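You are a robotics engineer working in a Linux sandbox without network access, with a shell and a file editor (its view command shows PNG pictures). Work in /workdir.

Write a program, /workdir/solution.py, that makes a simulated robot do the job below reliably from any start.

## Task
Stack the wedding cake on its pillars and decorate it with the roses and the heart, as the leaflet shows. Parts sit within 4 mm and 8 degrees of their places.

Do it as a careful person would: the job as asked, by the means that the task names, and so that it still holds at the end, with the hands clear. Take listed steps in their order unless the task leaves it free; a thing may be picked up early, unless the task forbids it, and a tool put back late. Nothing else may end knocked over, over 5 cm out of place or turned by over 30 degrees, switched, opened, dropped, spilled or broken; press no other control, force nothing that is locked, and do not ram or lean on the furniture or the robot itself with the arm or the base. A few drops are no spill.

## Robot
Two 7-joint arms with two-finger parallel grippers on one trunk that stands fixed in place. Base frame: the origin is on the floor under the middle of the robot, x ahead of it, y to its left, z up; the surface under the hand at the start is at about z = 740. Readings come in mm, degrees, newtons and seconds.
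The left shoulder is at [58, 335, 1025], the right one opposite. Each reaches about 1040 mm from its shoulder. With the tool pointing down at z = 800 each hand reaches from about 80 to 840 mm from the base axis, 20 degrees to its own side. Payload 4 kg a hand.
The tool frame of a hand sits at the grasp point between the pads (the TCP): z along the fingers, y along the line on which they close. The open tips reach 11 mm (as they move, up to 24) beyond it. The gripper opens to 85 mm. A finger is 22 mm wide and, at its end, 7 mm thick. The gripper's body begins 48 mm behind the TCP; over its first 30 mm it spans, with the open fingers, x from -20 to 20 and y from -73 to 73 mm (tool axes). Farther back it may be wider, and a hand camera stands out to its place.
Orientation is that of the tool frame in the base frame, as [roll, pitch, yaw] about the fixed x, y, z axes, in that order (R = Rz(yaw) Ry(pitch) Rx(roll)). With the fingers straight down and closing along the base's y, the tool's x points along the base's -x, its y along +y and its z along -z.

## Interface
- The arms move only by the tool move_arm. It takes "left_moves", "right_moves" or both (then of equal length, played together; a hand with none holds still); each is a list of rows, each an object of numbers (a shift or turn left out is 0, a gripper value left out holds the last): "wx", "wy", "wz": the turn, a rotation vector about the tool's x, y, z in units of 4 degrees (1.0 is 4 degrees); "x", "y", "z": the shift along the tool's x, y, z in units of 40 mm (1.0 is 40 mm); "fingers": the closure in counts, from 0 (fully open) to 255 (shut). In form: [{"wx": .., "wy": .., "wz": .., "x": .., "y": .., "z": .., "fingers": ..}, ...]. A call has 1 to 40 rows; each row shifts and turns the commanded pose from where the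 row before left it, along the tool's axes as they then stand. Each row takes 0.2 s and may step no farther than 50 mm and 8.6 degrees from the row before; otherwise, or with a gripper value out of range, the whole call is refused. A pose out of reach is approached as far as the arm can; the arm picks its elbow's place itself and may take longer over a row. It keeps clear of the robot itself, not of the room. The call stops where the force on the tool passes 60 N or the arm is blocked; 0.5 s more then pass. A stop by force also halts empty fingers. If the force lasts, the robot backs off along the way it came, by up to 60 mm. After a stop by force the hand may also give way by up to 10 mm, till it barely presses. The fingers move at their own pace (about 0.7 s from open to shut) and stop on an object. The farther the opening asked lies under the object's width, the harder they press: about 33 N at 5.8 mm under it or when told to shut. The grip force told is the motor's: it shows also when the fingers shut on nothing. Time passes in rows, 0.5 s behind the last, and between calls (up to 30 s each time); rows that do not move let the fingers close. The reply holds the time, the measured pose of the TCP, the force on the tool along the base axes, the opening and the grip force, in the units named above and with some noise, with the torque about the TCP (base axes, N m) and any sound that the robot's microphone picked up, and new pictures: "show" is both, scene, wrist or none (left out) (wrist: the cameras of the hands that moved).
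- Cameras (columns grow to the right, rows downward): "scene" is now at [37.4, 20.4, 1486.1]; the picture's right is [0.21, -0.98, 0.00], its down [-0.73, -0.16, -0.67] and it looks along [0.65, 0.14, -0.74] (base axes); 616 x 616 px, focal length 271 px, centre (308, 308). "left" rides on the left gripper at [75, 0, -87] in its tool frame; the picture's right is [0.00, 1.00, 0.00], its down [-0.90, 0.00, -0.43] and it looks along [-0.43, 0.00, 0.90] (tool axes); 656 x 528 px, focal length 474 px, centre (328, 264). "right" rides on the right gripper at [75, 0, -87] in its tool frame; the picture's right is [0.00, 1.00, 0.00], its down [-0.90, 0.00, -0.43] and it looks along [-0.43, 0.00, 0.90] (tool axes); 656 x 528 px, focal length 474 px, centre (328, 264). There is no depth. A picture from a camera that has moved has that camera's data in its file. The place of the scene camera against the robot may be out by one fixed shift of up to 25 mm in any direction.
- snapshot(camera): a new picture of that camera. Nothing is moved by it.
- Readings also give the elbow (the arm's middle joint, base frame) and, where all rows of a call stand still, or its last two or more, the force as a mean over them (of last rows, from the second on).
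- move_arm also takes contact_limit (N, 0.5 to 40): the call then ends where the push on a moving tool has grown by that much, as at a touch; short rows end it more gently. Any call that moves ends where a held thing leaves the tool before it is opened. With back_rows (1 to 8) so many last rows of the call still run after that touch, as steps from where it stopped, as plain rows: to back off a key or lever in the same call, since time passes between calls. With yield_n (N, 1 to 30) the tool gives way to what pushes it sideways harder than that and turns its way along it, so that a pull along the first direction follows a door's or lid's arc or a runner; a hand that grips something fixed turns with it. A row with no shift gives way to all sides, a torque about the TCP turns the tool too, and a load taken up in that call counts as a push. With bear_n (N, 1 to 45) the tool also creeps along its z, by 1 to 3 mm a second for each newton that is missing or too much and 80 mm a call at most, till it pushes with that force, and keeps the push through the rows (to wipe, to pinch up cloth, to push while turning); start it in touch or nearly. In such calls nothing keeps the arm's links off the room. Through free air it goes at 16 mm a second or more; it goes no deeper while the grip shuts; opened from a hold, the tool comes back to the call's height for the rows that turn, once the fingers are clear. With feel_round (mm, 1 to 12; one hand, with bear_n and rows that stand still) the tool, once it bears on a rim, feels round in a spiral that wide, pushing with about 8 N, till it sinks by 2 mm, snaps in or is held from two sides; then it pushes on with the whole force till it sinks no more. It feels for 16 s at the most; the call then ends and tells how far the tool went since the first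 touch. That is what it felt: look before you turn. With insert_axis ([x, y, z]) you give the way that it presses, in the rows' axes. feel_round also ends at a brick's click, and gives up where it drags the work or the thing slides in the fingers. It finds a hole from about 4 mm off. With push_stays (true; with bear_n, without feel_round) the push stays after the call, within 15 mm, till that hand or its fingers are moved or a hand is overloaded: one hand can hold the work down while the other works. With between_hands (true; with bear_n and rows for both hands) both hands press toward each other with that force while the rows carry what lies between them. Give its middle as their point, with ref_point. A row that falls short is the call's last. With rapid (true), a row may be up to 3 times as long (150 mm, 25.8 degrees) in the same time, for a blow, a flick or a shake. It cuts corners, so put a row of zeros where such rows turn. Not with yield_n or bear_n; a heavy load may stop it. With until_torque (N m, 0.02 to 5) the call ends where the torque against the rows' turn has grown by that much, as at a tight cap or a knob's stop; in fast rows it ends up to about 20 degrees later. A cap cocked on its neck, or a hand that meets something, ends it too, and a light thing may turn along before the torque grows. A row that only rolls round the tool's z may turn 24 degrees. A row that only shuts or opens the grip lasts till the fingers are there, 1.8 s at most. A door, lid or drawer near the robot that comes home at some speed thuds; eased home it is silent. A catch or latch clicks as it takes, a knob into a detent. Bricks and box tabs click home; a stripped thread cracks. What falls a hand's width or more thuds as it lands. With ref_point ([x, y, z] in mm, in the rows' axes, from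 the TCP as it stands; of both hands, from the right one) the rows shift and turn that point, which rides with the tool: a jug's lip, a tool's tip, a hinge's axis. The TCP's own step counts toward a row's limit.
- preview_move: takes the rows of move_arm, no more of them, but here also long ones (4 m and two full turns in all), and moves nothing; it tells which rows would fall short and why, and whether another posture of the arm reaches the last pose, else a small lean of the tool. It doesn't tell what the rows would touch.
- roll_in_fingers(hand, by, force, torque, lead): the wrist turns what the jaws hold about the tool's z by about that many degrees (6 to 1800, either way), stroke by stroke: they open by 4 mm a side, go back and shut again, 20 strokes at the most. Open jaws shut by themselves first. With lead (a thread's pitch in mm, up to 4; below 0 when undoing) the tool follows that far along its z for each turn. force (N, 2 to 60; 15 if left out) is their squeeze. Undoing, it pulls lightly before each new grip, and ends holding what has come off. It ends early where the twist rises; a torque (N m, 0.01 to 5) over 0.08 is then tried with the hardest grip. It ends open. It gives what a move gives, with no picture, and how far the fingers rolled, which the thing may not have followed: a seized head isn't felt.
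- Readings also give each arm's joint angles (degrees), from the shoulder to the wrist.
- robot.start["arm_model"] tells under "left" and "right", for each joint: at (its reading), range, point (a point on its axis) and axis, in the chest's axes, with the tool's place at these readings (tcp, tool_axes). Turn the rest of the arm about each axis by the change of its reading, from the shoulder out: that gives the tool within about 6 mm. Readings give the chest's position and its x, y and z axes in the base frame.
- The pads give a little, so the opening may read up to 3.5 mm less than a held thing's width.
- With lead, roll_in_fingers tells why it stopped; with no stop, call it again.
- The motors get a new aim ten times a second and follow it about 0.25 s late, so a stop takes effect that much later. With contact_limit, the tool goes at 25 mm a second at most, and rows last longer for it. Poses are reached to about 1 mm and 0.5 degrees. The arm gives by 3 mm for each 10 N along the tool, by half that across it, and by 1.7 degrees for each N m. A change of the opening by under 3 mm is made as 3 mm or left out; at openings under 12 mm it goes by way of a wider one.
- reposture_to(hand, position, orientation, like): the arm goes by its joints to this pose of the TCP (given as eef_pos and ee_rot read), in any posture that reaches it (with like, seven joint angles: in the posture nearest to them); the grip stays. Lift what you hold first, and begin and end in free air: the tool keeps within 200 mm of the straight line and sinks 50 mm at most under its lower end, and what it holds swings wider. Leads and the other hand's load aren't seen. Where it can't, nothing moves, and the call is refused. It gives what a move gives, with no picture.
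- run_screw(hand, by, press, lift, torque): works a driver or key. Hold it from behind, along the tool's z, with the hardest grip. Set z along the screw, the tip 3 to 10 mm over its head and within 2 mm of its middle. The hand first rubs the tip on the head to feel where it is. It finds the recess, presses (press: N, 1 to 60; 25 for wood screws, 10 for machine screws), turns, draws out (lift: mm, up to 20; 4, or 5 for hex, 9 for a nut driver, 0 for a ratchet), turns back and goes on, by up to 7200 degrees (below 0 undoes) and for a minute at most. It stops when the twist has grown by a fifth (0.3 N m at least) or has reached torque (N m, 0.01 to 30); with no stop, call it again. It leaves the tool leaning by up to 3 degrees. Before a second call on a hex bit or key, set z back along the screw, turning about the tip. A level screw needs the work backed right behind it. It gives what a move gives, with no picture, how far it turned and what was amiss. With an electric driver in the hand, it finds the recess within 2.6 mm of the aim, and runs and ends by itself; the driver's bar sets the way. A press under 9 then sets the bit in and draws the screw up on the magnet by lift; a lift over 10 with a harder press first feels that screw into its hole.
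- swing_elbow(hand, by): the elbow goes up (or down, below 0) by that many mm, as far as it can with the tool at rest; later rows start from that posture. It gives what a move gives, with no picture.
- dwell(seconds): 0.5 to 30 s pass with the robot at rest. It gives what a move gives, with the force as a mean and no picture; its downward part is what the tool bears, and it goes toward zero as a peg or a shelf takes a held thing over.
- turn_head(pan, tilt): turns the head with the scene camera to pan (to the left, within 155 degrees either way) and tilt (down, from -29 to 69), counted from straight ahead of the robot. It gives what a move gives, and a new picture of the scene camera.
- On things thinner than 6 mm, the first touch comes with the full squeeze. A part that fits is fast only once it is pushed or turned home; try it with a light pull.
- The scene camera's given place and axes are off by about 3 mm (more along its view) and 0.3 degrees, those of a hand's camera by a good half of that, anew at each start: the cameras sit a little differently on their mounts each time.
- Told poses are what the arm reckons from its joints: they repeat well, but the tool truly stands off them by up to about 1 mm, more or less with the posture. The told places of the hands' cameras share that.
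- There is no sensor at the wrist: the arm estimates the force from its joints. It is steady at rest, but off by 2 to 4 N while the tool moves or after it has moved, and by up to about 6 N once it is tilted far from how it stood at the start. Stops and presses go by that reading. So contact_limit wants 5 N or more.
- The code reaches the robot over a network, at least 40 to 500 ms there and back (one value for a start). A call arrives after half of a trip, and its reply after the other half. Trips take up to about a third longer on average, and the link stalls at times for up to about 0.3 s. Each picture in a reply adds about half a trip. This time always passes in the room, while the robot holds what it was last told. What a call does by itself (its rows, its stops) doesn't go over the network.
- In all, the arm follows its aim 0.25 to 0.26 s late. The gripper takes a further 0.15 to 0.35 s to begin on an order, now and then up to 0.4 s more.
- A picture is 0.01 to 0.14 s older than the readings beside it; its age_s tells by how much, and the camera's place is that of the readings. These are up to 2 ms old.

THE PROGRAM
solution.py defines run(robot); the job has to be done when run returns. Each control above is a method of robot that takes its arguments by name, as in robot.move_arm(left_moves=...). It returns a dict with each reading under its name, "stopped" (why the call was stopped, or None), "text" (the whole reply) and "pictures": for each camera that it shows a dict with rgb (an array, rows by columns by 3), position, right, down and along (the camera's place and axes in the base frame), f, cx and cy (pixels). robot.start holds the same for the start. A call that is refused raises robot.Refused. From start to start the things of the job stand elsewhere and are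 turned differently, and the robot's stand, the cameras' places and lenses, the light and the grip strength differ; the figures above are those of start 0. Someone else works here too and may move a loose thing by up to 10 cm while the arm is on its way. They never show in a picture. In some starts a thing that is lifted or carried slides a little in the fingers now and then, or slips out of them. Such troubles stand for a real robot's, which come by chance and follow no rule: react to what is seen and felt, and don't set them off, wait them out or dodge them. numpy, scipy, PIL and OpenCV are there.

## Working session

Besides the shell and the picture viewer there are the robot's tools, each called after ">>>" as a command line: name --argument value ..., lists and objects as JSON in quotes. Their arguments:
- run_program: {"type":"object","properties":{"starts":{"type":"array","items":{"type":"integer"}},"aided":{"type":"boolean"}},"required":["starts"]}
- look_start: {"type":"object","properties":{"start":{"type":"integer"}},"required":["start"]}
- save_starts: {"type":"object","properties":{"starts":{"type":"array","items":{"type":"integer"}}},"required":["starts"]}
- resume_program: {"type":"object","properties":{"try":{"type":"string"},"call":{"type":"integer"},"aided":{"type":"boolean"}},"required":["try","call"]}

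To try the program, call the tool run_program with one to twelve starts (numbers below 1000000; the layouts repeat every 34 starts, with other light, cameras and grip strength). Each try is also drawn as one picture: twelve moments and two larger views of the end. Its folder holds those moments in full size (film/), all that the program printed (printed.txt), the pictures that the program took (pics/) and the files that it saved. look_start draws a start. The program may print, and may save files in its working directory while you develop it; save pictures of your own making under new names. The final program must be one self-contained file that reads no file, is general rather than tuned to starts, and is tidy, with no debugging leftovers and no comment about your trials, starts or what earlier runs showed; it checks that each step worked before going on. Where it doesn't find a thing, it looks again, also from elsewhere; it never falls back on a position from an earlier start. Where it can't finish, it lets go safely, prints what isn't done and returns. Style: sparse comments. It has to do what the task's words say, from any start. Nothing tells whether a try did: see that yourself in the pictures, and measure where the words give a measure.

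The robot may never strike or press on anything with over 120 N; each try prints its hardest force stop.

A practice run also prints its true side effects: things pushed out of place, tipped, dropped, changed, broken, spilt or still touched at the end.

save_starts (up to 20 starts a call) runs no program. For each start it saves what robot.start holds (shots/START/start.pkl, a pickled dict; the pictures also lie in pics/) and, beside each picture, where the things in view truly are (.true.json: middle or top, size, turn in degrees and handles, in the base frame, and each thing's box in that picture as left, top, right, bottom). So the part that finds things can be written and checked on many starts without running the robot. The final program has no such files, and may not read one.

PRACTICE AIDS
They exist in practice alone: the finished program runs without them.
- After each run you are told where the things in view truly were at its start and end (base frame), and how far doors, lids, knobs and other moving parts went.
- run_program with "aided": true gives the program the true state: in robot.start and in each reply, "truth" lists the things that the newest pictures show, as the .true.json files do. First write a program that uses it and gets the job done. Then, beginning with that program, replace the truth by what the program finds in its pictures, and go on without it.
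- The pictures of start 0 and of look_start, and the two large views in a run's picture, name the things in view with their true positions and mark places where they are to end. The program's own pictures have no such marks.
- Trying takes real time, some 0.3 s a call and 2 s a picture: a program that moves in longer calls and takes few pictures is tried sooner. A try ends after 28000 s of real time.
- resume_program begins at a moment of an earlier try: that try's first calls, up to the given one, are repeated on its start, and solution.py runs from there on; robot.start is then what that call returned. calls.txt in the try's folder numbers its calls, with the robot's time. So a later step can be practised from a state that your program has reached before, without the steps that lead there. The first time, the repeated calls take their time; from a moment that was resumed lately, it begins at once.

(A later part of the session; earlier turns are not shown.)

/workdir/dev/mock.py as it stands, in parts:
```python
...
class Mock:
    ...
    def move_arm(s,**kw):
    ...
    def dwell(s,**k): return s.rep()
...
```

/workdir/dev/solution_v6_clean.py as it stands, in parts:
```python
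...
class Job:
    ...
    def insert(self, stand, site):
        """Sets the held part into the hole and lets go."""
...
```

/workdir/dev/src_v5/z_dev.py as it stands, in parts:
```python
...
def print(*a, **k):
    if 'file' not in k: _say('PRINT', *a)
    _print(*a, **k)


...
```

>>> resume_program --try "043_start30" --call 467 --aided true

```text
start 30: the program ran to its end; ended at 664 s after 2 calls; force stops 0; side effects: wed upper broken; wed upper is still touched; picture: runs/045_start30/film.png
truly, at the start (base frame, mm): bottom cake tier middle [648.0, 205.0, 781.0], turned -90.0 degrees; middle cake tier middle [532.0, 445.0, 773.0], turned -98.0 degrees; small cake tier middle [694.0, 403.0, 769.0], turned -78.0 degrees; long pillar middle [624.0, 13.0, 802.0], turned -54.0 degrees; short pillar middle [582.0, -18.0, 796.0], turned -54.0 degrees; sugar rose middle [498.0, -79.0, 781.0], turned -54.0 degrees; long pillar middle [654.0, -28.0, 802.0], turned -54.0 degrees; short pillar middle [612.0, -58.0, 796.0], turned -54.0 degrees; sugar rose middle [527.0, -119.0, 781.0], turned -54.0 degrees; long pillar middle [683.0, -68.0, 802.0], turned -54.0 degrees; short pillar middle [641.0, -99.0, 796.0], turned -54.0 degrees; sugar rose middle [557.0, -160.0, 781.0], turned -54.0 degrees; long pillar middle [712.0, -109.0, 802.0], turned -54.0 degrees; short pillar middle [670.0, -139.0, 796.0], turned -54.0 degrees; sugar rose middle [586.0, -200.0, 781.0], turned -54.0 degrees; large sugar rose middle [555.0, -68.0, 783.0], turned -54.0 degrees
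truly, at the end (base frame, mm): bottom cake tier middle [648.0, 205.0, 781.0], turned -90.0 degrees; middle cake tier middle [648.0, 204.0, 920.0], turned -89.0 degrees; small cake tier middle [694.0, 403.0, 786.0], turned -78.0 degrees; short pillar middle [669.0, 183.0, 967.0], turned -34.0 degrees; short pillar middle [668.0, 226.0, 967.0], turned -33.0 degrees; sugar rose middle [648.0, 135.0, 821.0], turned -25.0 degrees; long pillar middle [611.0, 169.0, 842.0], turned -23.0 degrees; short pillar middle [627.0, 183.0, 967.0], turned -23.0 degrees; sugar rose middle [649.0, 275.0, 821.0], turned -13.0 degrees; long pillar middle [612.0, 241.0, 842.0], turned -20.0 degrees; short pillar middle [626.0, 225.0, 967.0], turned -83.0 degrees; sugar rose middle [579.0, 205.0, 821.0], turned -41.0 degrees; heart topper middle [613.0, -149.0, 796.0], turned -54.0 degrees; leaflet middle [926.0, 385.0, 873.0], turned -91.0 degrees; pointed tree half middle [675.0, 653.0, 790.0], turned -90.0 degrees; lollipop middle [725.0, 660.0, 787.0], turned -90.0 degrees
t: 663.4
left_eef_pos: [695.0, 402.9, 805.7]
left_ee_rot: [-179.9, 8.1, -167.5]
left_force: [1.5, -1.4, -1.0]
left_mean force: [1.64, -1.45, -0.98]
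left_moment: [0.41, 0.2, 0.17]
left_grip_width: 45.4
left_gripper_force: 1.5
left_joint angles: [-14.1, 53.5, -15.9, 70.4, 17.9, 50.4, 162.2]
left_elbow: [386.0, 417.0, 1277.0]
right_eef_pos: [330.1, -449.8, 1100.1]
right_ee_rot: [179.8, 0.0, 179.9]
right_force: [-1.9, 0.9, 1.4]
right_mean force: [-1.92, 0.93, 1.36]
right_moment: [-0.09, -0.32, -0.13]
right_grip_width: 85.1
right_gripper_force: 0.2
right_joint angles: [-85.6, 42.1, -117.0, 97.4, 37.4, 101.9, 150.0]
right_elbow: [67.0, -607.9, 1340.9]
chest position: [-0.0, -0.0, 1024.8]
chest axes: [[1.0, 0.0, 0.0], [0.0, 1.0, 0.0], [0.0, 0.0, 1.0]]
head pan, tilt: [12.8, 52.1]
{'name': 'bottom cake tier', 'centre': [648.0, 205.0, 781.0], 'size': [224.0, 224.0, 82.0], 'yaw': -90.0, 'tilt': 0, 'foot_top_z': [740.0, 822.0]}
{'name': 'middle cake tier', 'centre': [648.0, 204.0, 920.0], 'size': [143.0, 143.0, 66.0], 'yaw': -89.0, 'tilt': 0, 'foot_top_z': [887.0, 953.0]}
{'name': 'small cake tier', 'centre': [694.0, 403.0, 786.0], 'size': [81.0, 81.0, 59.0], 'yaw': -78.0, 'tilt': 0, 'foot_top_z': [757.0, 816.0]}
```

>>> resume_program --try "043_start30" --call 465 --aided true

```text
start 30: the program ran to its end; ended at 660 s after 2 calls; force stops 0; side effects: wed upper broken; wed upper is still touched; picture: runs/046_start30/film.png
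truly, at the start (base frame, mm): bottom cake tier middle [648.0, 205.0, 781.0], turned -90.0 degrees; middle cake tier middle [532.0, 445.0, 773.0], turned -98.0 degrees; small cake tier middle [694.0, 403.0, 769.0], turned -78.0 degrees; long pillar middle [624.0, 13.0, 802.0], turned -54.0 degrees; short pillar middle [582.0, -18.0, 796.0], turned -54.0 degrees; sugar rose middle [498.0, -79.0, 781.0], turned -54.0 degrees; long pillar middle [654.0, -28.0, 802.0], turned -54.0 degrees; short pillar middle [612.0, -58.0, 796.0], turned -54.0 degrees; sugar rose middle [527.0, -119.0, 781.0], turned -54.0 degrees; long pillar middle [683.0, -68.0, 802.0], turned -54.0 degrees; short pillar middle [641.0, -99.0, 796.0], turned -54.0 degrees; sugar rose middle [557.0, -160.0, 781.0], turned -54.0 degrees; long pillar middle [712.0, -109.0, 802.0], turned -54.0 degrees; short pillar middle [670.0, -139.0, 796.0], turned -54.0 degrees; sugar rose middle [586.0, -200.0, 781.0], turned -54.0 degrees; large sugar rose middle [555.0, -68.0, 783.0], turned -54.0 degrees
truly, at the end (base frame, mm): bottom cake tier middle [648.0, 205.0, 781.0], turned -90.0 degrees; middle cake tier middle [648.0, 204.0, 920.0], turned -89.0 degrees; small cake tier middle [695.0, 403.0, 770.0], turned -78.0 degrees; short pillar middle [669.0, 183.0, 967.0], turned -34.0 degrees; short pillar middle [668.0, 226.0, 967.0], turned -33.0 degrees; sugar rose middle [648.0, 135.0, 821.0], turned -25.0 degrees; long pillar middle [611.0, 169.0, 842.0], turned -23.0 degrees; short pillar middle [627.0, 183.0, 967.0], turned -23.0 degrees; sugar rose middle [649.0, 275.0, 821.0], turned -13.0 degrees; long pillar middle [612.0, 241.0, 842.0], turned -20.0 degrees; short pillar middle [626.0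, 225.0, 967.0], turned -83.0 degrees; sugar rose middle [579.0, 205.0, 821.0], turned -41.0 degrees; heart topper middle [613.0, -149.0, 796.0], turned -54.0 degrees; leaflet middle [926.0, 385.0, 873.0], turned -91.0 degrees; pointed tree half middle [675.0, 653.0, 790.0], turned -90.0 degrees; lower tree half middle [630.0, 653.0, 781.0], turned -90.0 degrees
t: 660.0
left_eef_pos: [693.7, 402.8, 780.2]
left_ee_rot: [-180.0, 8.0, -167.5]
left_force: [-0.5, -0.3, -1.1]
left_mean force: [-0.54, 0.03, 0.97]
left_moment: [0.1, -0.01, 0.08]
left_grip_width: 45.4
left_gripper_force: 2.1
left_joint angles: [-13.8, 55.4, -15.2, 71.5, 18.2, 47.4, 161.8]
left_elbow: [394.0, 417.8, 1265.0]
right_eef_pos: [330.1, -449.8, 1100.1]
right_ee_rot: [179.8, 0.0, 179.9]
right_force: [-1.9, 0.9, 1.4]
right_mean force: [-1.92, 0.89, 1.37]
right_moment: [-0.09, -0.29, -0.15]
right_grip_width: 85.1
right_gripper_force: 0.2
right_joint angles: [-85.6, 42.1, -117.0, 97.4, 37.4, 101.9, 150.0]
right_elbow: [67.0, -607.9, 1340.9]
chest position: [-0.0, -0.0, 1024.8]
chest axes: [[1.0, 0.0, 0.0], [0.0, 1.0, 0.0], [0.0, 0.0, 1.0]]
head pan, tilt: [12.8, 52.1]
{'name': 'bottom cake tier', 'centre': [648.0, 205.0, 781.0], 'size': [224.0, 224.0, 82.0], 'yaw': -90.0, 'tilt': 0, 'foot_top_z': [740.0, 822.0]}
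{'name': 'middle cake tier', 'centre': [648.0, 204.0, 920.0], 'size': [143.0, 143.0, 66.0], 'yaw': -89.0, 'tilt': 0, 'foot_top_z': [887.0, 953.0]}
{'name': 'small cake tier', 'centre': [695.0, 403.0, 770.0], 'size': [81.0, 81.0, 59.0], 'yaw': -78.0, 'tilt': 0, 'foot_top_z': [740.0, 799.0]}
```

>>> resume_program --try "043_start30" --call 466 --aided true

```text
start 30: the program ran to its end; ended at 661 s after 2 calls; force stops 0; side effects: wed upper broken; wed upper is still touched; picture: runs/047_start30/film.png
truly, at the start (base frame, mm): bottom cake tier middle [648.0, 205.0, 781.0], turned -90.0 degrees; middle cake tier middle [532.0, 445.0, 773.0], turned -98.0 degrees; small cake tier middle [694.0, 403.0, 769.0], turned -78.0 degrees; long pillar middle [624.0, 13.0, 802.0], turned -54.0 degrees; short pillar middle [582.0, -18.0, 796.0], turned -54.0 degrees; sugar rose middle [498.0, -79.0, 781.0], turned -54.0 degrees; long pillar middle [654.0, -28.0, 802.0], turned -54.0 degrees; short pillar middle [612.0, -58.0, 796.0], turned -54.0 degrees; sugar rose middle [527.0, -119.0, 781.0], turned -54.0 degrees; long pillar middle [683.0, -68.0, 802.0], turned -54.0 degrees; short pillar middle [641.0, -99.0, 796.0], turned -54.0 degrees; sugar rose middle [557.0, -160.0, 781.0], turned -54.0 degrees; long pillar middle [712.0, -109.0, 802.0], turned -54.0 degrees; short pillar middle [670.0, -139.0, 796.0], turned -54.0 degrees; sugar rose middle [586.0, -200.0, 781.0], turned -54.0 degrees; large sugar rose middle [555.0, -68.0, 783.0], turned -54.0 degrees
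truly, at the end (base frame, mm): bottom cake tier middle [648.0, 205.0, 781.0], turned -90.0 degrees; middle cake tier middle [648.0, 204.0, 920.0], turned -89.0 degrees; small cake tier middle [694.0, 403.0, 772.0], turned -78.0 degrees; short pillar middle [669.0, 183.0, 967.0], turned -34.0 degrees; short pillar middle [668.0, 226.0, 967.0], turned -33.0 degrees; sugar rose middle [648.0, 135.0, 821.0], turned -25.0 degrees; long pillar middle [611.0, 169.0, 842.0], turned -23.0 degrees; short pillar middle [627.0, 183.0, 967.0], turned -23.0 degrees; sugar rose middle [649.0, 275.0, 821.0], turned -13.0 degrees; long pillar middle [612.0, 241.0, 842.0], turned -20.0 degrees; short pillar middle [626.0, 225.0, 967.0], turned -83.0 degrees; sugar rose middle [579.0, 205.0, 821.0], turned -41.0 degrees; heart topper middle [613.0, -149.0, 796.0], turned -54.0 degrees; leaflet middle [926.0, 385.0, 873.0], turned -91.0 degrees; pointed tree half middle [675.0, 653.0, 790.0], turned -90.0 degrees; lower tree half middle [630.0, 653.0, 781.0], turned -90.0 degrees
t: 661.1
left_eef_pos: [694.5, 402.8, 791.1]
left_ee_rot: [-179.9, 8.0, -167.5]
left_force: [1.4, 0.1, -1.1]
left_mean force: [1.5, 0.2, -1.1]
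left_moment: [0.1, 0.27, 0.04]
left_grip_width: 45.4
left_gripper_force: 1.8
left_joint angles: [-13.9, 54.5, -15.5, 71.1, 18.1, 48.6, 162.0]
left_elbow: [389.9, 417.0, 1270.1]
right_eef_pos: [330.1, -449.9, 1100.1]
right_ee_rot: [179.8, 0.0, 179.9]
right_force: [-1.9, 0.9, 1.3]
right_mean force: [-1.93, 0.9, 1.37]
right_moment: [-0.1, -0.33, -0.17]
right_grip_width: 85.1
right_gripper_force: 0.1
right_joint angles: [-85.6, 42.1, -117.0, 97.4, 37.4, 101.9, 150.0]
right_elbow: [67.0, -607.9, 1341.0]
chest position: [-0.0, -0.0, 1024.8]
chest axes: [[1.0, 0.0, 0.0], [0.0, 1.0, 0.0], [0.0, 0.0, 1.0]]
head pan, tilt: [12.8, 52.1]
{'name': 'bottom cake tier', 'centre': [648.0, 205.0, 781.0], 'size': [224.0, 224.0, 82.0], 'yaw': -90.0, 'tilt': 0, 'foot_top_z': [740.0, 822.0]}
{'name': 'middle cake tier', 'centre': [648.0, 204.0, 920.0], 'size': [143.0, 143.0, 66.0], 'yaw': -89.0, 'tilt': 0, 'foot_top_z': [887.0, 953.0]}
{'name': 'small cake tier', 'centre': [694.0, 403.0, 772.0], 'size': [81.0, 81.0, 59.0], 'yaw': -78.0, 'tilt': 0, 'foot_top_z': [742.0, 801.0]}
```

```bash
cd /workdir/dev; cat > /tmp/g.py <<'E'
import pickle,glob,numpy as np,sys
sys.path.insert(0,'/workdir/dev')
from scipy.spatial.transform import Rotation
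for f in sorted(glob.glob('/workdir/runs/*/log.pkl')):
    try: L=pickle.load(open(f,'rb'))
    except Exception as e: continue
    tr=None
    for i,c in enumerate(L):
        r=c['reply']
        for t in r.get('truth') or []:
            if t['name']=='small cake tier': tr=t
        if c['name']=='dwell' and 'small' in c['tag'] and tr and 'left_grip_width' in r and r['left_grip_width']<52:
            R=Rotation.from_euler('xyz',r['left_ee_rot'],degrees=True).as_matrix()
            head=np.degrees(np.arctan2(-R[1,0],-R[0,0]))
            d=R.T@(np.array(tr['centre'])-r['left_eef_pos'])
            p=L[i-1]['reply']
            print(f.split('/')[-2],'rel yaw %6.1f'%((head-tr['yaw']-90+180)%360-180),'lean %.0f'%r['left_ee_rot'][1],'off',d.round(1),'after grip',p['left_grip_width'],p['left_gripper_force'],'dwell',r['left_grip_width'],r['left_gripper_force'])
E
python3 /tmp/g.py
```

```text
018_start0 rel yaw   -4.5 lean 15 off [ 13.6 254.  343.4] after grip 27.5 0.1 dwell 27.5 0.1
018_start0 rel yaw   25.7 lean 15 off [-107.7  201.7  375.1] after grip 27.5 0.0 dwell 27.5 0.1
034_start53 rel yaw   20.9 lean 15 off [ 1.7 -1.3 12.6] after grip 48.0 3.1 dwell 47.6 2.3Traceback (most recent call last):
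  File "/tmp/g.py", line 17, in <module>
    print(f.split('/')[-2],'rel yaw %6.1f'%((head-tr['yaw']-90+180)%360-180),'lean %.0f'%r['left_ee_rot'][1],'off',d.round(1),'after grip',p['left_grip_width'],p['left_gripper_force'],'dwell',r['left_grip_width'],r['left_gripper_force'])
                                                                                                                                           ~^^^^^^^^^^^^^^^^^^^
KeyError: 'left_grip_width'
```

```bash
cd /workdir; cat > solution.py <<'E'
def closure(o): return int(round((85.3 - o) / 85.3 * 255))
def run(robot):
    for o in (62, 58, 54.5, 51.3, 48.1, 45):
        r = robot.move_arm(left_moves=[{"fingers": closure(o)}])
        print(o, r["t"], r["left_grip_width"], r["left_gripper_force"], r["left_force"], r["left_eef_pos"])
    r = robot.dwell(seconds=1)
    print(o, r["t"], r["left_grip_width"], r["left_gripper_force"], r["left_force"], r["left_eef_pos"])
E
```

```text
(no output)
```

>>> resume_program --try "043_start30" --call 463 --aided true

```text
start 30: the program ran to its end; ended at 665 s after 7 calls; force stops 0; side effects: wed upper is still touched; picture: runs/048_start30/film.png
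truly, at the start (base frame, mm): bottom cake tier middle [648.0, 205.0, 781.0], turned -90.0 degrees; middle cake tier middle [532.0, 445.0, 773.0], turned -98.0 degrees; small cake tier middle [694.0, 403.0, 769.0], turned -78.0 degrees; long pillar middle [624.0, 13.0, 802.0], turned -54.0 degrees; short pillar middle [582.0, -18.0, 796.0], turned -54.0 degrees; sugar rose middle [498.0, -79.0, 781.0], turned -54.0 degrees; long pillar middle [654.0, -28.0, 802.0], turned -54.0 degrees; short pillar middle [612.0, -58.0, 796.0], turned -54.0 degrees; sugar rose middle [527.0, -119.0, 781.0], turned -54.0 degrees; long pillar middle [683.0, -68.0, 802.0], turned -54.0 degrees; short pillar middle [641.0, -99.0, 796.0], turned -54.0 degrees; sugar rose middle [557.0, -160.0, 781.0], turned -54.0 degrees; long pillar middle [712.0, -109.0, 802.0], turned -54.0 degrees; short pillar middle [670.0, -139.0, 796.0], turned -54.0 degrees; sugar rose middle [586.0, -200.0, 781.0], turned -54.0 degrees; large sugar rose middle [555.0, -68.0, 783.0], turned -54.0 degrees
truly, at the end (base frame, mm): bottom cake tier middle [648.0, 205.0, 781.0], turned -90.0 degrees; middle cake tier middle [648.0, 204.0, 920.0], turned -89.0 degrees; small cake tier middle [694.0, 403.0, 769.0], turned -78.0 degrees; short pillar middle [669.0, 183.0, 967.0], turned -34.0 degrees; short pillar middle [668.0, 226.0, 967.0], turned -33.0 degrees; sugar rose middle [648.0, 135.0, 821.0], turned -25.0 degrees; long pillar middle [611.0, 169.0, 842.0], turned -23.0 degrees; short pillar middle [627.0, 183.0, 967.0], turned -23.0 degrees; sugar rose middle [649.0, 275.0, 821.0], turned -13.0 degrees; long pillar middle [612.0, 241.0, 842.0], turned -20.0 degrees; short pillar middle [626.0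, 225.0, 967.0], turned -83.0 degrees; sugar rose middle [579.0, 205.0, 821.0], turned -41.0 degrees; heart topper middle [613.0, -149.0, 796.0], turned -54.0 degrees; leaflet middle [926.0, 385.0, 873.0], turned -91.0 degrees; pointed tree half middle [675.0, 653.0, 790.0], turned -90.0 degrees; lower tree half middle [630.0, 653.0, 781.0], turned -90.0 degrees
62 657.3 62.4 0.0 [-1.2, 0.1, -0.2] [694.4, 402.8, 780.8]
58 658.5 58.2 0.0 [-1.1, 0.2, -0.3] [694.4, 402.8, 780.8]
54.5 659.9 54.4 0.1 [-1.2, 0.2, -0.4] [694.4, 402.8, 780.8]
51.3 661.2 50.9 1.2 [-1.3, 0.2, 0.5] [694.3, 402.7, 781.2]
48.1 662.4 48.3 2.2 [-1.0, 0.2, 0.6] [694.2, 402.7, 781.6]
45 663.7 46.1 4.7 [-1.6, 0.3, 1.3] [694.2, 402.7, 781.7]
45 665.3 46.1 4.4 [-1.4, 0.3, 1.3] [694.2, 402.7, 781.7]
```

```bash
cd /workdir; cat > solution.py <<'E'
def closure(o): return int(round((85.3 - o) / 85.3 * 255))
def run(robot):
    for o in (58, 54.5, 51.3, 48.1, 45, 41.8):
        r = robot.move_arm(left_moves=[{"fingers": closure(o)}])
        print(o, r["t"], r["left_grip_width"], r["left_gripper_force"], r["left_force"], r["left_eef_pos"])
    r = robot.dwell(seconds=1)
    print(o, r["t"], r["left_grip_width"], r["left_gripper_force"], r["left_force"], r["left_eef_pos"])
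E
grep -h -E "hand small cake tier.* w 4|ribbon" runs/039_*/dev.txt /dev/null | head -0; for f in runs/03[5-9]_*/dev.txt runs/041_*/dev.txt; do echo $f $(grep -E "hand small cake tier.* w 4" $f | sed -E 's/.*tier \[ *([-0-9.]+) +([-0-9.]+) +([-0-9.]+) *\].* w (.*)/z\3 w \4 |/') $(grep -c "left the tool" $f); done
```

```text
runs/035_start53/dev.txt z12.1 w 47.6 2.2 | z12. w 47.6 2.2 | z11.5 w 47.6 2.0 | 3
runs/036_start14/dev.txt 3
runs/036_start2/dev.txt 2
runs/036_start5/dev.txt 2
runs/036_start9/dev.txt 3
runs/037_start10/dev.txt 10
runs/037_start15/dev.txt 8
runs/037_start3/dev.txt 9
runs/037_start6/dev.txt 3
runs/038_start0/dev.txt 4
runs/038_start11/dev.txt 3
runs/038_start13/dev.txt 5
runs/038_start17/dev.txt 4
runs/038_start4/dev.txt 5
runs/038_start7/dev.txt 1
runs/039_start12/dev.txt z12.1 w 48.1 2.2 | z12.6 w 48.1 1.9 | z12.7 w 48.1 2.3 | 0
runs/039_start18/dev.txt z11.7 w 48.1 1.8 | z11.4 w 48.1 1.6 | z12.3 w 48.1 2.5 | 0
runs/039_start53/dev.txt z12.1 w 47.6 2.3 | z11.8 w 47.6 2.4 | z11.8 w 47.6 2.1 | 0
runs/039_start70/dev.txt z13. w 48.4 1.5 | z12.5 w 48.4 1.8 | z12.2 w 48.4 2.1 | 0
runs/039_start71/dev.txt z11.5 w 48.0 2.0 | z16.1 w 48.0 1.7 | z15.9 w 48.0 2.3 | 1
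runs/039_start72/dev.txt z12.1 w 46.7 1.9 | z12. w 47.7 1.4 | z10.9 w 48.1 0.7 | z10.7 w 48.1 0.9 | z11.6 w 48.1 1.0 | 2
runs/039_start73/dev.txt z12.1 w 48.0 2.0 | z12. w 48.0 2.2 | z12.1 w 48.0 1.8 | 0
runs/039_start74/dev.txt z12.6 w 47.6 2.1 | z19.3 w 47.6 2.5 | z19.7 w 47.6 2.1 | 0
runs/041_start75/dev.txt z12.2 w 46.2 3.1 | z12.8 w 46.2 3.5 | z12.7 w 46.2 3.4 | 0
runs/041_start76/dev.txt z13.6 w 45.2 3.7 | z13.4 w 45.2 3.7 | z13.3 w 45.2 3.7 | 0
runs/041_start77/dev.txt z12.7 w 46.8 3.0 | z12.5 w 46.8 3.1 | z12.9 w 46.8 2.9 | 0
runs/041_start78/dev.txt z37.6 w 46.4 3.5 | z12. w 46.4 3.5 | z11.7 w 46.4 3.2 | z11.8 w 46.4 2.6 | 1
runs/041_start79/dev.txt z12.5 w 46.4 2.7 | z12.7 w 46.4 2.8 | z12.5 w 46.4 3.1 | 0
runs/041_start80/dev.txt z11.7 w 46.5 3.0 | z11.4 w 46.5 2.9 | z11.2 w 46.5 4.1 | 0
runs/041_start81/dev.txt z11.6 w 45.6 3.4 | z11.8 w 45.6 4.0 | z12.2 w 45.6 3.9 | 0
runs/041_start82/dev.txt z12.5 w 45.9 3.7 | z13. w 45.9 3.1 | z12.4 w 45.9 4.0 | 0
```

>>> resume_program --try "043_start30" --call 463

```text
start 30: the program ran to its end; ended at 666 s after 7 calls; force stops 0; side effects: wed upper is still touched; picture: runs/049_start30/film.png
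truly, at the start (base frame, mm): bottom cake tier middle [648.0, 205.0, 781.0], turned -90.0 degrees; middle cake tier middle [532.0, 445.0, 773.0], turned -98.0 degrees; small cake tier middle [694.0, 403.0, 769.0], turned -78.0 degrees; long pillar middle [624.0, 13.0, 802.0], turned -54.0 degrees; short pillar middle [582.0, -18.0, 796.0], turned -54.0 degrees; sugar rose middle [498.0, -79.0, 781.0], turned -54.0 degrees; long pillar middle [654.0, -28.0, 802.0], turned -54.0 degrees; short pillar middle [612.0, -58.0, 796.0], turned -54.0 degrees; sugar rose middle [527.0, -119.0, 781.0], turned -54.0 degrees; long pillar middle [683.0, -68.0, 802.0], turned -54.0 degrees; short pillar middle [641.0, -99.0, 796.0], turned -54.0 degrees; sugar rose middle [557.0, -160.0, 781.0], turned -54.0 degrees; long pillar middle [712.0, -109.0, 802.0], turned -54.0 degrees; short pillar middle [670.0, -139.0, 796.0], turned -54.0 degrees; sugar rose middle [586.0, -200.0, 781.0], turned -54.0 degrees; large sugar rose middle [555.0, -68.0, 783.0], turned -54.0 degrees
truly, at the end (base frame, mm): bottom cake tier middle [648.0, 205.0, 781.0], turned -90.0 degrees; middle cake tier middle [648.0, 204.0, 920.0], turned -89.0 degrees; small cake tier middle [695.0, 403.0, 769.0], turned -78.0 degrees; short pillar middle [669.0, 183.0, 967.0], turned -34.0 degrees; short pillar middle [668.0, 226.0, 967.0], turned -33.0 degrees; sugar rose middle [648.0, 135.0, 821.0], turned -25.0 degrees; long pillar middle [611.0, 169.0, 842.0], turned -23.0 degrees; short pillar middle [627.0, 183.0, 967.0], turned -23.0 degrees; sugar rose middle [649.0, 275.0, 821.0], turned -13.0 degrees; long pillar middle [612.0, 241.0, 842.0], turned -20.0 degrees; short pillar middle [626.0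, 225.0, 967.0], turned -83.0 degrees; sugar rose middle [579.0, 205.0, 821.0], turned -41.0 degrees; heart topper middle [613.0, -149.0, 796.0], turned -54.0 degrees; leaflet middle [926.0, 385.0, 873.0], turned -91.0 degrees; pointed tree half middle [675.0, 653.0, 790.0], turned -90.0 degrees; lower tree half middle [630.0, 653.0, 781.0], turned -90.0 degrees
58 657.3 58.2 0.0 [-1.2, 0.1, -0.2] [694.4, 402.8, 780.8]
54.5 658.6 54.4 0.0 [-1.1, 0.3, -0.2] [694.4, 402.8, 780.8]
51.3 659.9 48.6 3.7 [-0.6, 0.2, -0.4] [694.2, 402.7, 781.6]
48.1 661.4 48.3 2.4 [-2.0, -0.6, 0.2] [694.0, 402.6, 780.9]
45 662.6 45.4 4.4 [-1.8, -0.5, 0.6] [694.0, 402.6, 781.4]
41.8 664.8 44.2 6.7 [-1.2, -0.1, 1.5] [693.9, 402.5, 781.3]
41.8 666.4 43.5 5.9 [-1.1, -0.1, 1.6] [693.9, 402.4, 781.3]
```

```bash
cd /workdir; sed -i 's/for o in (.*):/for o in (59, 54, 50, 46, 42):/' solution.py
```

```text
(no output)
```

>>> resume_program --try "043_start30" --call 463

```text
start 30: the program ran to its end; ended at 664 s after 6 calls; force stops 0; side effects: wed upper is still touched; picture: runs/050_start30/film.png
truly, at the start (base frame, mm): bottom cake tier middle [648.0, 205.0, 781.0], turned -90.0 degrees; middle cake tier middle [532.0, 445.0, 773.0], turned -98.0 degrees; small cake tier middle [694.0, 403.0, 769.0], turned -78.0 degrees; long pillar middle [624.0, 13.0, 802.0], turned -54.0 degrees; short pillar middle [582.0, -18.0, 796.0], turned -54.0 degrees; sugar rose middle [498.0, -79.0, 781.0], turned -54.0 degrees; long pillar middle [654.0, -28.0, 802.0], turned -54.0 degrees; short pillar middle [612.0, -58.0, 796.0], turned -54.0 degrees; sugar rose middle [527.0, -119.0, 781.0], turned -54.0 degrees; long pillar middle [683.0, -68.0, 802.0], turned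 -54.0 degrees; short pillar middle [641.0, -99.0, 796.0], turned -54.0 degrees; sugar rose middle [557.0, -160.0, 781.0], turned -54.0 degrees; long pillar middle [712.0, -109.0, 802.0], turned -54.0 degrees; short pillar middle [670.0, -139.0, 796.0], turned -54.0 degrees; sugar rose middle [586.0, -200.0, 781.0], turned -54.0 degrees; large sugar rose middle [555.0, -68.0, 783.0], turned -54.0 degrees
truly, at the end (base frame, mm): bottom cake tier middle [648.0, 205.0, 781.0], turned -90.0 degrees; middle cake tier middle [648.0, 204.0, 920.0], turned -89.0 degrees; small cake tier middle [694.0, 403.0, 770.0], turned -78.0 degrees; short pillar middle [669.0, 183.0, 967.0], turned -34.0 degrees; short pillar middle [668.0, 226.0, 967.0], turned -33.0 degrees; sugar rose middle [648.0, 135.0, 821.0], turned -25.0 degrees; long pillar middle [611.0, 169.0, 842.0], turned -23.0 degrees; short pillar middle [627.0, 183.0, 967.0], turned -23.0 degrees; sugar rose middle [649.0, 275.0, 821.0], turned -13.0 degrees; long pillar middle [612.0, 241.0, 842.0], turned -20.0 degrees; short pillar middle [626.0, 225.0, 967.0], turned -83.0 degrees; sugar rose middle [579.0, 205.0, 821.0], turned -41.0 degrees; heart topper middle [613.0, -149.0, 796.0], turned -54.0 degrees; leaflet middle [926.0, 385.0, 873.0], turned -91.0 degrees; pointed tree half middle [675.0, 653.0, 790.0], turned -90.0 degrees; lower tree half middle [630.0, 653.0, 781.0], turned -90.0 degrees
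59 657.3 59.2 0.0 [-1.2, 0.1, -0.2] [694.4, 402.8, 780.8]
54 658.5 54.4 0.0 [-1.1, 0.2, -0.3] [694.4, 402.8, 780.8]
50 659.5 49.9 2.1 [-1.1, 0.0, 1.0] [694.2, 402.6, 781.2]
46 660.6 46.1 4.5 [-1.5, -0.1, 1.3] [694.1, 402.5, 781.7]
42 661.8 43.2 7.2 [-1.7, -0.1, 3.1] [694.1, 402.9, 782.0]
42 663.5 44.2 6.1 [-0.9, -0.1, 3.0] [694.1, 402.9, 781.8]
```

```bash
cd /workdir; sed -i 's/for o in (.*):/for o in (59, 45):/' solution.py
```

```text
(no output)
```

>>> resume_program --try "043_start30" --call 463

```text
start 30: the program ran to its end; ended at 660 s after 3 calls; force stops 0; side effects: wed upper is still touched; picture: runs/051_start30/film.png
truly, at the start (base frame, mm): bottom cake tier middle [648.0, 205.0, 781.0], turned -90.0 degrees; middle cake tier middle [532.0, 445.0, 773.0], turned -98.0 degrees; small cake tier middle [694.0, 403.0, 769.0], turned -78.0 degrees; long pillar middle [624.0, 13.0, 802.0], turned -54.0 degrees; short pillar middle [582.0, -18.0, 796.0], turned -54.0 degrees; sugar rose middle [498.0, -79.0, 781.0], turned -54.0 degrees; long pillar middle [654.0, -28.0, 802.0], turned -54.0 degrees; short pillar middle [612.0, -58.0, 796.0], turned -54.0 degrees; sugar rose middle [527.0, -119.0, 781.0], turned -54.0 degrees; long pillar middle [683.0, -68.0, 802.0], turned -54.0 degrees; short pillar middle [641.0, -99.0, 796.0], turned -54.0 degrees; sugar rose middle [557.0, -160.0, 781.0], turned -54.0 degrees; long pillar middle [712.0, -109.0, 802.0], turned -54.0 degrees; short pillar middle [670.0, -139.0, 796.0], turned -54.0 degrees; sugar rose middle [586.0, -200.0, 781.0], turned -54.0 degrees; large sugar rose middle [555.0, -68.0, 783.0], turned -54.0 degrees
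truly, at the end (base frame, mm): bottom cake tier middle [648.0, 205.0, 781.0], turned -90.0 degrees; middle cake tier middle [648.0, 204.0, 920.0], turned -89.0 degrees; small cake tier middle [694.0, 403.0, 770.0], turned -78.0 degrees; short pillar middle [669.0, 183.0, 967.0], turned -34.0 degrees; short pillar middle [668.0, 226.0, 967.0], turned -33.0 degrees; sugar rose middle [648.0, 135.0, 821.0], turned -25.0 degrees; long pillar middle [611.0, 169.0, 842.0], turned -23.0 degrees; short pillar middle [627.0, 183.0, 967.0], turned -23.0 degrees; sugar rose middle [649.0, 275.0, 821.0], turned -13.0 degrees; long pillar middle [612.0, 241.0, 842.0], turned -20.0 degrees; short pillar middle [626.0, 225.0, 967.0], turned -83.0 degrees; sugar rose middle [579.0, 205.0, 821.0], turned -41.0 degrees; heart topper middle [613.0, -149.0, 796.0], turned -54.0 degrees; leaflet middle [926.0, 385.0, 873.0], turned -91.0 degrees; pointed tree half middle [675.0, 653.0, 790.0], turned -90.0 degrees; lower tree half middle [630.0, 653.0, 781.0], turned -90.0 degrees
59 657.3 59.2 0.0 [-1.2, 0.1, -0.2] [694.4, 402.8, 780.8]
45 658.5 46.4 4.4 [-1.1, 0.7, 1.0] [694.1, 402.8, 781.3]
45 660.1 51.8 8.2 [1.4, 0.9, -1.4] [693.7, 402.8, 781.0]
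```

```bash
cd /workdir; sed -i 's/for o in (.*):/for o in (45,):/' solution.py
```

```text
(no output)
```

>>> resume_program --try "043_start30" --call 463

```text
start 30: the program ran to its end; ended at 659 s after 2 calls; force stops 0; side effects: wed upper broken; wed upper is still touched; picture: runs/052_start30/film.png
truly, at the start (base frame, mm): bottom cake tier middle [648.0, 205.0, 781.0], turned -90.0 degrees; middle cake tier middle [532.0, 445.0, 773.0], turned -98.0 degrees; small cake tier middle [694.0, 403.0, 769.0], turned -78.0 degrees; long pillar middle [624.0, 13.0, 802.0], turned -54.0 degrees; short pillar middle [582.0, -18.0, 796.0], turned -54.0 degrees; sugar rose middle [498.0, -79.0, 781.0], turned -54.0 degrees; long pillar middle [654.0, -28.0, 802.0], turned -54.0 degrees; short pillar middle [612.0, -58.0, 796.0], turned -54.0 degrees; sugar rose middle [527.0, -119.0, 781.0], turned -54.0 degrees; long pillar middle [683.0, -68.0, 802.0], turned -54.0 degrees; short pillar middle [641.0, -99.0, 796.0], turned -54.0 degrees; sugar rose middle [557.0, -160.0, 781.0], turned -54.0 degrees; long pillar middle [712.0, -109.0, 802.0], turned -54.0 degrees; short pillar middle [670.0, -139.0, 796.0], turned -54.0 degrees; sugar rose middle [586.0, -200.0, 781.0], turned -54.0 degrees; large sugar rose middle [555.0, -68.0, 783.0], turned -54.0 degrees
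truly, at the end (base frame, mm): bottom cake tier middle [648.0, 205.0, 781.0], turned -90.0 degrees; middle cake tier middle [648.0, 204.0, 920.0], turned -89.0 degrees; small cake tier middle [695.0, 403.0, 770.0], turned -78.0 degrees; short pillar middle [669.0, 183.0, 967.0], turned -34.0 degrees; short pillar middle [668.0, 226.0, 967.0], turned -33.0 degrees; sugar rose middle [648.0, 135.0, 821.0], turned -25.0 degrees; long pillar middle [611.0, 169.0, 842.0], turned -23.0 degrees; short pillar middle [627.0, 183.0, 967.0], turned -23.0 degrees; sugar rose middle [649.0, 275.0, 821.0], turned -13.0 degrees; long pillar middle [612.0, 241.0, 842.0], turned -20.0 degrees; short pillar middle [626.0, 225.0, 967.0], turned -83.0 degrees; sugar rose middle [579.0, 205.0, 821.0], turned -41.0 degrees; heart topper middle [613.0, -149.0, 796.0], turned -54.0 degrees; leaflet middle [926.0, 385.0, 873.0], turned -91.0 degrees; pointed tree half middle [675.0, 653.0, 790.0], turned -90.0 degrees; lower tree half middle [630.0, 653.0, 781.0], turned -90.0 degrees
45 657.3 46.4 4.5 [0.1, -0.1, 2.0] [694.5, 402.7, 781.7]
45 658.9 45.1 16.7 [0.6, 0.3, 0.2] [694.4, 402.7, 781.9]
```

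```bash
cd /workdir; cat > /tmp/g.py <<'E'
import pickle,glob,numpy as np,sys
from scipy.spatial.transform import Rotation
for f in sorted(glob.glob('/workdir/runs/03[5-9]*/log.pkl')+glob.glob('/workdir/runs/041*/log.pkl')):
    L=pickle.load(open(f,'rb'))
    tr=None; out=[]
    for i,c in enumerate(L):
        r=c['reply']
        for t in r.get('truth') or []:
            if t['name']=='small cake tier': tr=t
        if 'bring_small' in c['tag'] and 'left_grip_width' in r and 40<r['left_grip_width']<56 and c['name']!='snapshot':
            if c['name']=='dwell':
                R=Rotation.from_euler('xyz',r['left_ee_rot'],degrees=True).as_matrix()
                head=np.degrees(np.arctan2(-R[1,0],-R[0,0]))
                out.append('\n      [rel %s lean %.0f]'%('%.1f'%((head-tr['yaw']-90+45)%90-45) if tr else '?',r['left_ee_rot'][1]))
            out.append('%.1f/%.1f%s'%(r['left_grip_width'],r['left_gripper_force'],'!' if r.get('stopped') else ''))
    print(f.split('/')[-2],' '.join(out))
E
python3 /tmp/g.py
cat > solution.py <<'E'
def closure(o): return int(round((85.3 - o) / 85.3 * 255))
def run(robot):
    for o in (59, 54, 49.5, 45):
        r = robot.move_arm(left_moves=[{"fingers": closure(o)}])
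        print(o, r["t"], r["left_grip_width"], r["left_gripper_force"], r["left_force"], r["left_eef_pos"])
    out = []
    for k in range(40):
        r = robot.dwell(seconds=0.5)
        out.append("%.1f/%.1f" % (r["left_grip_width"], r["left_gripper_force"]))
    print(*out)
E
```

```text
035_start53 48.0/3.1 
      [rel 20.8 lean 8] 48.0/2.8 47.6/2.2 47.6/2.2 47.6/2.0 47.6/1.9 48.0/3.1 50.7/0.9 50.7/0.6 50.7/0.6 50.7/1.1
036_start14 
036_start2 
036_start5 
036_start9 
037_start10 
037_start15 
037_start3 
037_start6 
038_start0 
038_start11 
038_start13 
038_start17 
038_start4 
038_start7 
039_start12 48.5/4.3 
      [rel 16.2 lean 8] 48.5/2.9 48.1/2.2 48.1/1.9 48.1/2.3 48.1/2.3 48.1/2.3
039_start18 48.4/3.2 
      [rel -13.0 lean 8] 48.4/2.2 48.1/1.8 48.1/1.6 48.1/2.5 48.1/2.0 48.1/2.5
039_start53 48.0/2.8 
      [rel 20.6 lean 8] 47.6/2.9 47.6/2.3 47.6/2.4 47.6/2.1 47.6/2.2 47.6/1.9
039_start70 48.8/3.6 
      [rel 1.4 lean 8] 48.4/2.1 48.4/1.5 48.4/1.8 48.4/2.1 48.4/1.9 48.4/2.4
039_start71 48.4/3.1 
      [rel -8.8 lean 8] 48.0/2.8 48.0/2.0 48.0/2.8! 48.0/1.7 48.0/2.3 48.0/2.0 48.0/2.1
039_start72 44.8/21.5 
      [rel 16.4 lean 8] 46.7/1.9 46.7/1.9 
      [rel 16.4 lean 8] 46.7/1.9 
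      [rel 16.4 lean 8] 46.7/1.7 
      [rel 16.4 lean 8] 46.7/2.1 46.7/2.0 46.7/1.5 46.7/2.2 48.5/7.3! 
      [rel 17.3 lean 8] 47.7/1.3 47.7/1.4 
      [rel 17.3 lean 8] 47.7/1.5 
      [rel 17.3 lean 8] 47.7/1.7 
      [rel 17.3 lean 8] 47.7/1.2 47.7/1.4 47.7/1.3 47.7/1.2 44.1/15.5 
      [rel 18.3 lean 8] 48.1/0.8 48.1/0.6! 48.1/0.7 48.1/0.9 48.1/1.0 48.1/0.8 48.1/1.6
039_start73 48.3/3.0 
      [rel 7.6 lean 8] 48.0/2.3 48.0/2.0 48.0/2.2 48.0/1.8 48.0/2.1 48.0/2.0
039_start74 48.0/4.6 
      [rel 36.8 lean 8] 47.6/3.1 47.6/2.1 47.6/2.5 47.6/2.1 47.6/2.1 47.6/3.3
041_start75 46.6/5.9 
      [rel 16.1 lean 8] 46.2/4.0 46.2/3.1 46.2/3.5 46.2/3.4 46.2/3.6 46.2/4.0
041_start76 45.6/4.7 
      [rel 22.2 lean 8] 45.6/4.8 45.2/3.7 45.2/3.7 45.2/3.7 45.2/3.8 45.2/3.9
041_start77 47.3/4.9 
      [rel 12.3 lean 8] 46.8/3.4 46.8/3.0 46.8/3.1 46.8/2.9 46.8/3.2 46.8/2.8
041_start78 53.9/0.1 
      [rel 13.4 lean 8] 46.4/3.5 51.6/13.9! 46.4/3.5 46.1/3.4 46.4/4.2 46.4/4.5 46.4/4.3 
      [rel 22.3 lean 8] 46.4/3.4 46.4/3.5 46.4/3.2 46.4/2.6 46.4/2.8 46.4/3.6
041_start79 47.3/5.0 
      [rel 10.9 lean 8] 46.8/3.5 46.4/2.7 46.4/2.8 46.4/3.1 46.4/2.7 46.4/3.0
041_start80 46.5/4.0 
      [rel 15.6 lean 8] 46.5/4.1 46.5/3.0 46.5/2.9 46.5/4.1 46.5/3.1 46.5/3.5
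041_start81 45.6/4.5 
      [rel 25.1 lean 8] 45.6/3.9 45.6/3.4 45.6/4.0 45.6/3.9 45.6/4.8 45.6/5.4
041_start82 46.2/4.5 
      [rel 4.3 lean 8] 46.2/3.4 45.9/3.7 45.9/3.1 45.9/4.0 45.9/3.0 45.9/3.7
```

>>> resume_program --try "043_start30" --call 463

```text
start 30: the program ran to its end; ended at 707 s after 44 calls; force stops 0; side effects: wed upper is still touched; picture: runs/053_start30/film.png
truly, at the start (base frame, mm): bottom cake tier middle [648.0, 205.0, 781.0], turned -90.0 degrees; middle cake tier middle [532.0, 445.0, 773.0], turned -98.0 degrees; small cake tier middle [694.0, 403.0, 769.0], turned -78.0 degrees; long pillar middle [624.0, 13.0, 802.0], turned -54.0 degrees; short pillar middle [582.0, -18.0, 796.0], turned -54.0 degrees; sugar rose middle [498.0, -79.0, 781.0], turned -54.0 degrees; long pillar middle [654.0, -28.0, 802.0], turned -54.0 degrees; short pillar middle [612.0, -58.0, 796.0], turned -54.0 degrees; sugar rose middle [527.0, -119.0, 781.0], turned -54.0 degrees; long pillar middle [683.0, -68.0, 802.0], turned -54.0 degrees; short pillar middle [641.0, -99.0, 796.0], turned -54.0 degrees; sugar rose middle [557.0, -160.0, 781.0], turned -54.0 degrees; long pillar middle [712.0, -109.0, 802.0], turned -54.0 degrees; short pillar middle [670.0, -139.0, 796.0], turned -54.0 degrees; sugar rose middle [586.0, -200.0, 781.0], turned -54.0 degrees; large sugar rose middle [555.0, -68.0, 783.0], turned -54.0 degrees
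truly, at the end (base frame, mm): bottom cake tier middle [648.0, 205.0, 781.0], turned -90.0 degrees; middle cake tier middle [648.0, 204.0, 920.0], turned -89.0 degrees; small cake tier middle [694.0, 403.0, 769.0], turned -78.0 degrees; short pillar middle [669.0, 183.0, 967.0], turned -34.0 degrees; short pillar middle [668.0, 226.0, 967.0], turned -33.0 degrees; sugar rose middle [648.0, 135.0, 821.0], turned -25.0 degrees; long pillar middle [611.0, 169.0, 842.0], turned -23.0 degrees; short pillar middle [627.0, 183.0, 967.0], turned -23.0 degrees; sugar rose middle [649.0, 275.0, 821.0], turned -13.0 degrees; long pillar middle [612.0, 241.0, 842.0], turned -20.0 degrees; short pillar middle [626.0, 225.0, 967.0], turned -83.0 degrees; sugar rose middle [579.0, 205.0, 821.0], turned -41.0 degrees; heart topper middle [613.0, -149.0, 796.0], turned -54.0 degrees; leaflet middle [926.0, 385.0, 873.0], turned -91.0 degrees; pointed tree half middle [675.0, 653.0, 790.0], turned -90.0 degrees; lower tree half middle [630.0, 653.0, 781.0], turned -90.0 degrees
59 657.3 59.2 0.0 [-1.2, 0.1, -0.2] [694.4, 402.8, 780.8]
54 658.5 54.4 0.0 [-1.1, 0.2, -0.3] [694.4, 402.8, 780.8]
49.5 659.8 49.9 1.5 [-1.1, -0.1, 0.9] [694.2, 402.6, 781.3]
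45 661.0 45.1 4.7 [-1.4, -0.1, 1.8] [694.1, 402.5, 781.8]
45.1/4.3 45.1/4.4 45.1/5.2 45.1/5.2 45.1/4.9 45.1/4.7 45.1/4.7 45.1/4.9 45.1/5.0 45.1/4.8 45.1/4.4 45.1/4.9 45.1/5.3 45.1/4.9 45.1/4.9 45.1/4.5 45.1/5.3 45.1/5.0 45.1/5.1 45.1/4.9 45.1/6.1 45.1/5.0 45.1/4.7 45.1/5.0 45.1/5.0 45.1/5.1 45.1/4.6 45.1/5.2 45.1/4.6 45.1/5.0 45.1/5.1 45.1/5.3 45.1/5.1 45.1/4.7 45.1/5.2 45.1/4.5 45.1/4.5 45.1/4.6 45.1/5.2 45.1/5.0
```

```bash
cd /workdir; cat > solution.py <<'E'
import numpy as np
def closure(o): return int(round((85.3 - o) / 85.3 * 255))
def run(robot):
    def f(r): return "%.1f/%.1f" % (r["left_grip_width"], r["left_gripper_force"])
    def trial(seq, n=5):
        out = [f(robot.move_arm(left_moves=[{"fingers": closure(o)}])) for o in seq] + ["|"]
        out += [f(robot.dwell(seconds=0.5)) for k in range(n)]
        robot.move_arm(left_moves=[{"fingers": 0}])
        print(seq, *out)
    for k in range(8): trial((59, 54, 49.5, 45))
    for k in range(6): trial((48,))
    for k in range(4): trial((59, 45))
    for k in range(6): trial((45,))
E
```

```text
(no output)
```

>>> resume_program --try "043_start30" --call 463

```text
start 30: the program ran to its end; ended at 909 s after 196 calls; force stops 0; side effects: wed upper broken; picture: runs/054_start30/film.png
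truly, at the start (base frame, mm): bottom cake tier middle [648.0, 205.0, 781.0], turned -90.0 degrees; middle cake tier middle [532.0, 445.0, 773.0], turned -98.0 degrees; small cake tier middle [694.0, 403.0, 769.0], turned -78.0 degrees; long pillar middle [624.0, 13.0, 802.0], turned -54.0 degrees; short pillar middle [582.0, -18.0, 796.0], turned -54.0 degrees; sugar rose middle [498.0, -79.0, 781.0], turned -54.0 degrees; long pillar middle [654.0, -28.0, 802.0], turned -54.0 degrees; short pillar middle [612.0, -58.0, 796.0], turned -54.0 degrees; sugar rose middle [527.0, -119.0, 781.0], turned -54.0 degrees; long pillar middle [683.0, -68.0, 802.0], turned -54.0 degrees; short pillar middle [641.0, -99.0, 796.0], turned -54.0 degrees; sugar rose middle [557.0, -160.0, 781.0], turned -54.0 degrees; long pillar middle [712.0, -109.0, 802.0], turned -54.0 degrees; short pillar middle [670.0, -139.0, 796.0], turned -54.0 degrees; sugar rose middle [586.0, -200.0, 781.0], turned -54.0 degrees; large sugar rose middle [555.0, -68.0, 783.0], turned -54.0 degrees
truly, at the end (base frame, mm): bottom cake tier middle [648.0, 205.0, 781.0], turned -90.0 degrees; middle cake tier middle [648.0, 204.0, 920.0], turned -89.0 degrees; small cake tier middle [699.0, 402.0, 769.0], turned -79.0 degrees; short pillar middle [669.0, 183.0, 967.0], turned -34.0 degrees; short pillar middle [668.0, 226.0, 967.0], turned -33.0 degrees; sugar rose middle [648.0, 135.0, 821.0], turned -25.0 degrees; long pillar middle [611.0, 169.0, 842.0], turned -23.0 degrees; short pillar middle [627.0, 183.0, 967.0], turned -23.0 degrees; sugar rose middle [649.0, 275.0, 821.0], turned -13.0 degrees; long pillar middle [612.0, 241.0, 842.0], turned -20.0 degrees; short pillar middle [626.0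, 225.0, 967.0], turned -83.0 degrees; sugar rose middle [579.0, 205.0, 821.0], turned -41.0 degrees; heart topper middle [613.0, -149.0, 796.0], turned -54.0 degrees; leaflet middle [926.0, 385.0, 873.0], turned -91.0 degrees; pointed tree half middle [675.0, 653.0, 790.0], turned -90.0 degrees; lower tree half middle [630.0, 653.0, 781.0], turned -90.0 degrees
(59, 54, 49.5, 45) 59.2/0.0 54.4/0.0 49.9/1.5 45.1/5.1 | 45.4/4.4 45.4/4.5 45.4/5.3 45.4/5.2 45.4/4.9
(59, 54, 49.5, 45) 59.2/0.2 54.1/0.1 49.6/2.5 45.1/5.0 | 45.1/5.0 45.1/4.9 45.1/4.4 45.1/4.9 45.1/4.7
(59, 54, 49.5, 45) 59.2/0.0 54.1/0.1 49.9/1.2 45.1/4.7 | 45.1/5.3 45.1/4.7 45.1/4.7 45.1/4.1 45.1/4.1
(59, 54, 49.5, 45) 59.2/0.2 54.1/0.1 49.6/2.4 46.1/1.5 | 45.4/1.4 46.1/1.9 46.1/1.0 46.1/1.1 46.1/2.0
(59, 54, 49.5, 45) 59.2/0.0 53.1/0.0 49.6/0.0 45.4/0.9 | 46.1/1.2 46.1/1.3 46.1/1.0 46.1/1.4 46.1/1.1
(59, 54, 49.5, 45) 59.2/0.1 53.1/0.0 49.6/0.8 46.1/3.2 | 54.7/1.8 45.4/1.8 45.4/1.8 45.4/1.9 45.4/1.4
(59, 54, 49.5, 45) 59.2/0.0 53.1/0.1 49.6/0.1 44.5/2.9 | 44.5/2.4 44.5/2.6 44.5/2.6 44.5/2.4 44.5/2.1
(59, 54, 49.5, 45) 59.2/0.1 53.1/0.1 49.6/0.9 44.5/3.0 | 44.5/2.5 44.5/2.9 44.5/2.7 44.5/2.0 44.5/2.2
(48,) 47.7/0.5 | 47.7/0.6 47.7/0.2 47.7/0.9 47.7/0.5 47.7/1.0
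(48,) 44.8/23.7 | 48.3/0.5 48.0/0.2 48.0/0.2 48.0/0.1 48.0/0.2
(48,) 48.0/0.1 | 48.3/0.5 48.3/0.4 48.3/0.4 48.3/0.6 48.3/0.1
(48,) 48.0/0.1 | 48.3/0.0 48.3/0.5 48.3/0.3 48.3/0.2 48.3/0.9
(48,) 44.2/17.4 | 48.0/0.9 48.0/0.6 48.0/0.4 48.0/0.8 48.0/0.3
(48,) 48.0/0.9 | 48.0/0.2 48.0/0.3 48.0/0.4 48.0/0.4 48.0/0.9
(59, 45) 58.9/0.2 45.4/2.1 | 45.4/1.7 45.4/1.2 45.4/1.4 45.4/1.4 45.4/1.4
(59, 45) 59.2/0.0 45.4/1.4 | 45.4/1.9 45.4/1.8 45.4/1.6 45.4/1.8 45.4/1.0
(59, 45) 59.2/0.0 45.4/1.6 | 45.4/1.8 45.4/1.4 45.4/1.1 45.4/1.3 45.4/1.5
(59, 45) 59.2/0.0 45.4/0.9 | 45.4/1.6 45.4/1.6 45.4/1.2 45.4/1.5 45.4/1.5
(45,) 45.4/1.7 | 45.4/1.7 45.4/1.4 45.4/1.6 45.4/2.0 45.4/2.0
(45,) 45.4/1.4 | 45.4/1.5 45.4/1.8 45.4/1.3 45.4/1.8 45.4/1.9
(45,) 45.4/1.7 | 45.4/1.4 45.4/1.1 45.4/2.0 45.4/1.4 45.4/1.7
(45,) 45.4/1.7 | 45.4/0.8 45.4/1.3 45.4/1.2 45.4/1.2 45.4/1.5
(45,) 45.4/1.6 | 45.4/0.9 45.4/1.2 45.4/1.4 45.4/2.0 45.4/1.6
(45,) 45.4/1.4 | 45.4/1.4 45.4/1.3 45.4/2.0 45.4/1.6 45.4/2.0
```

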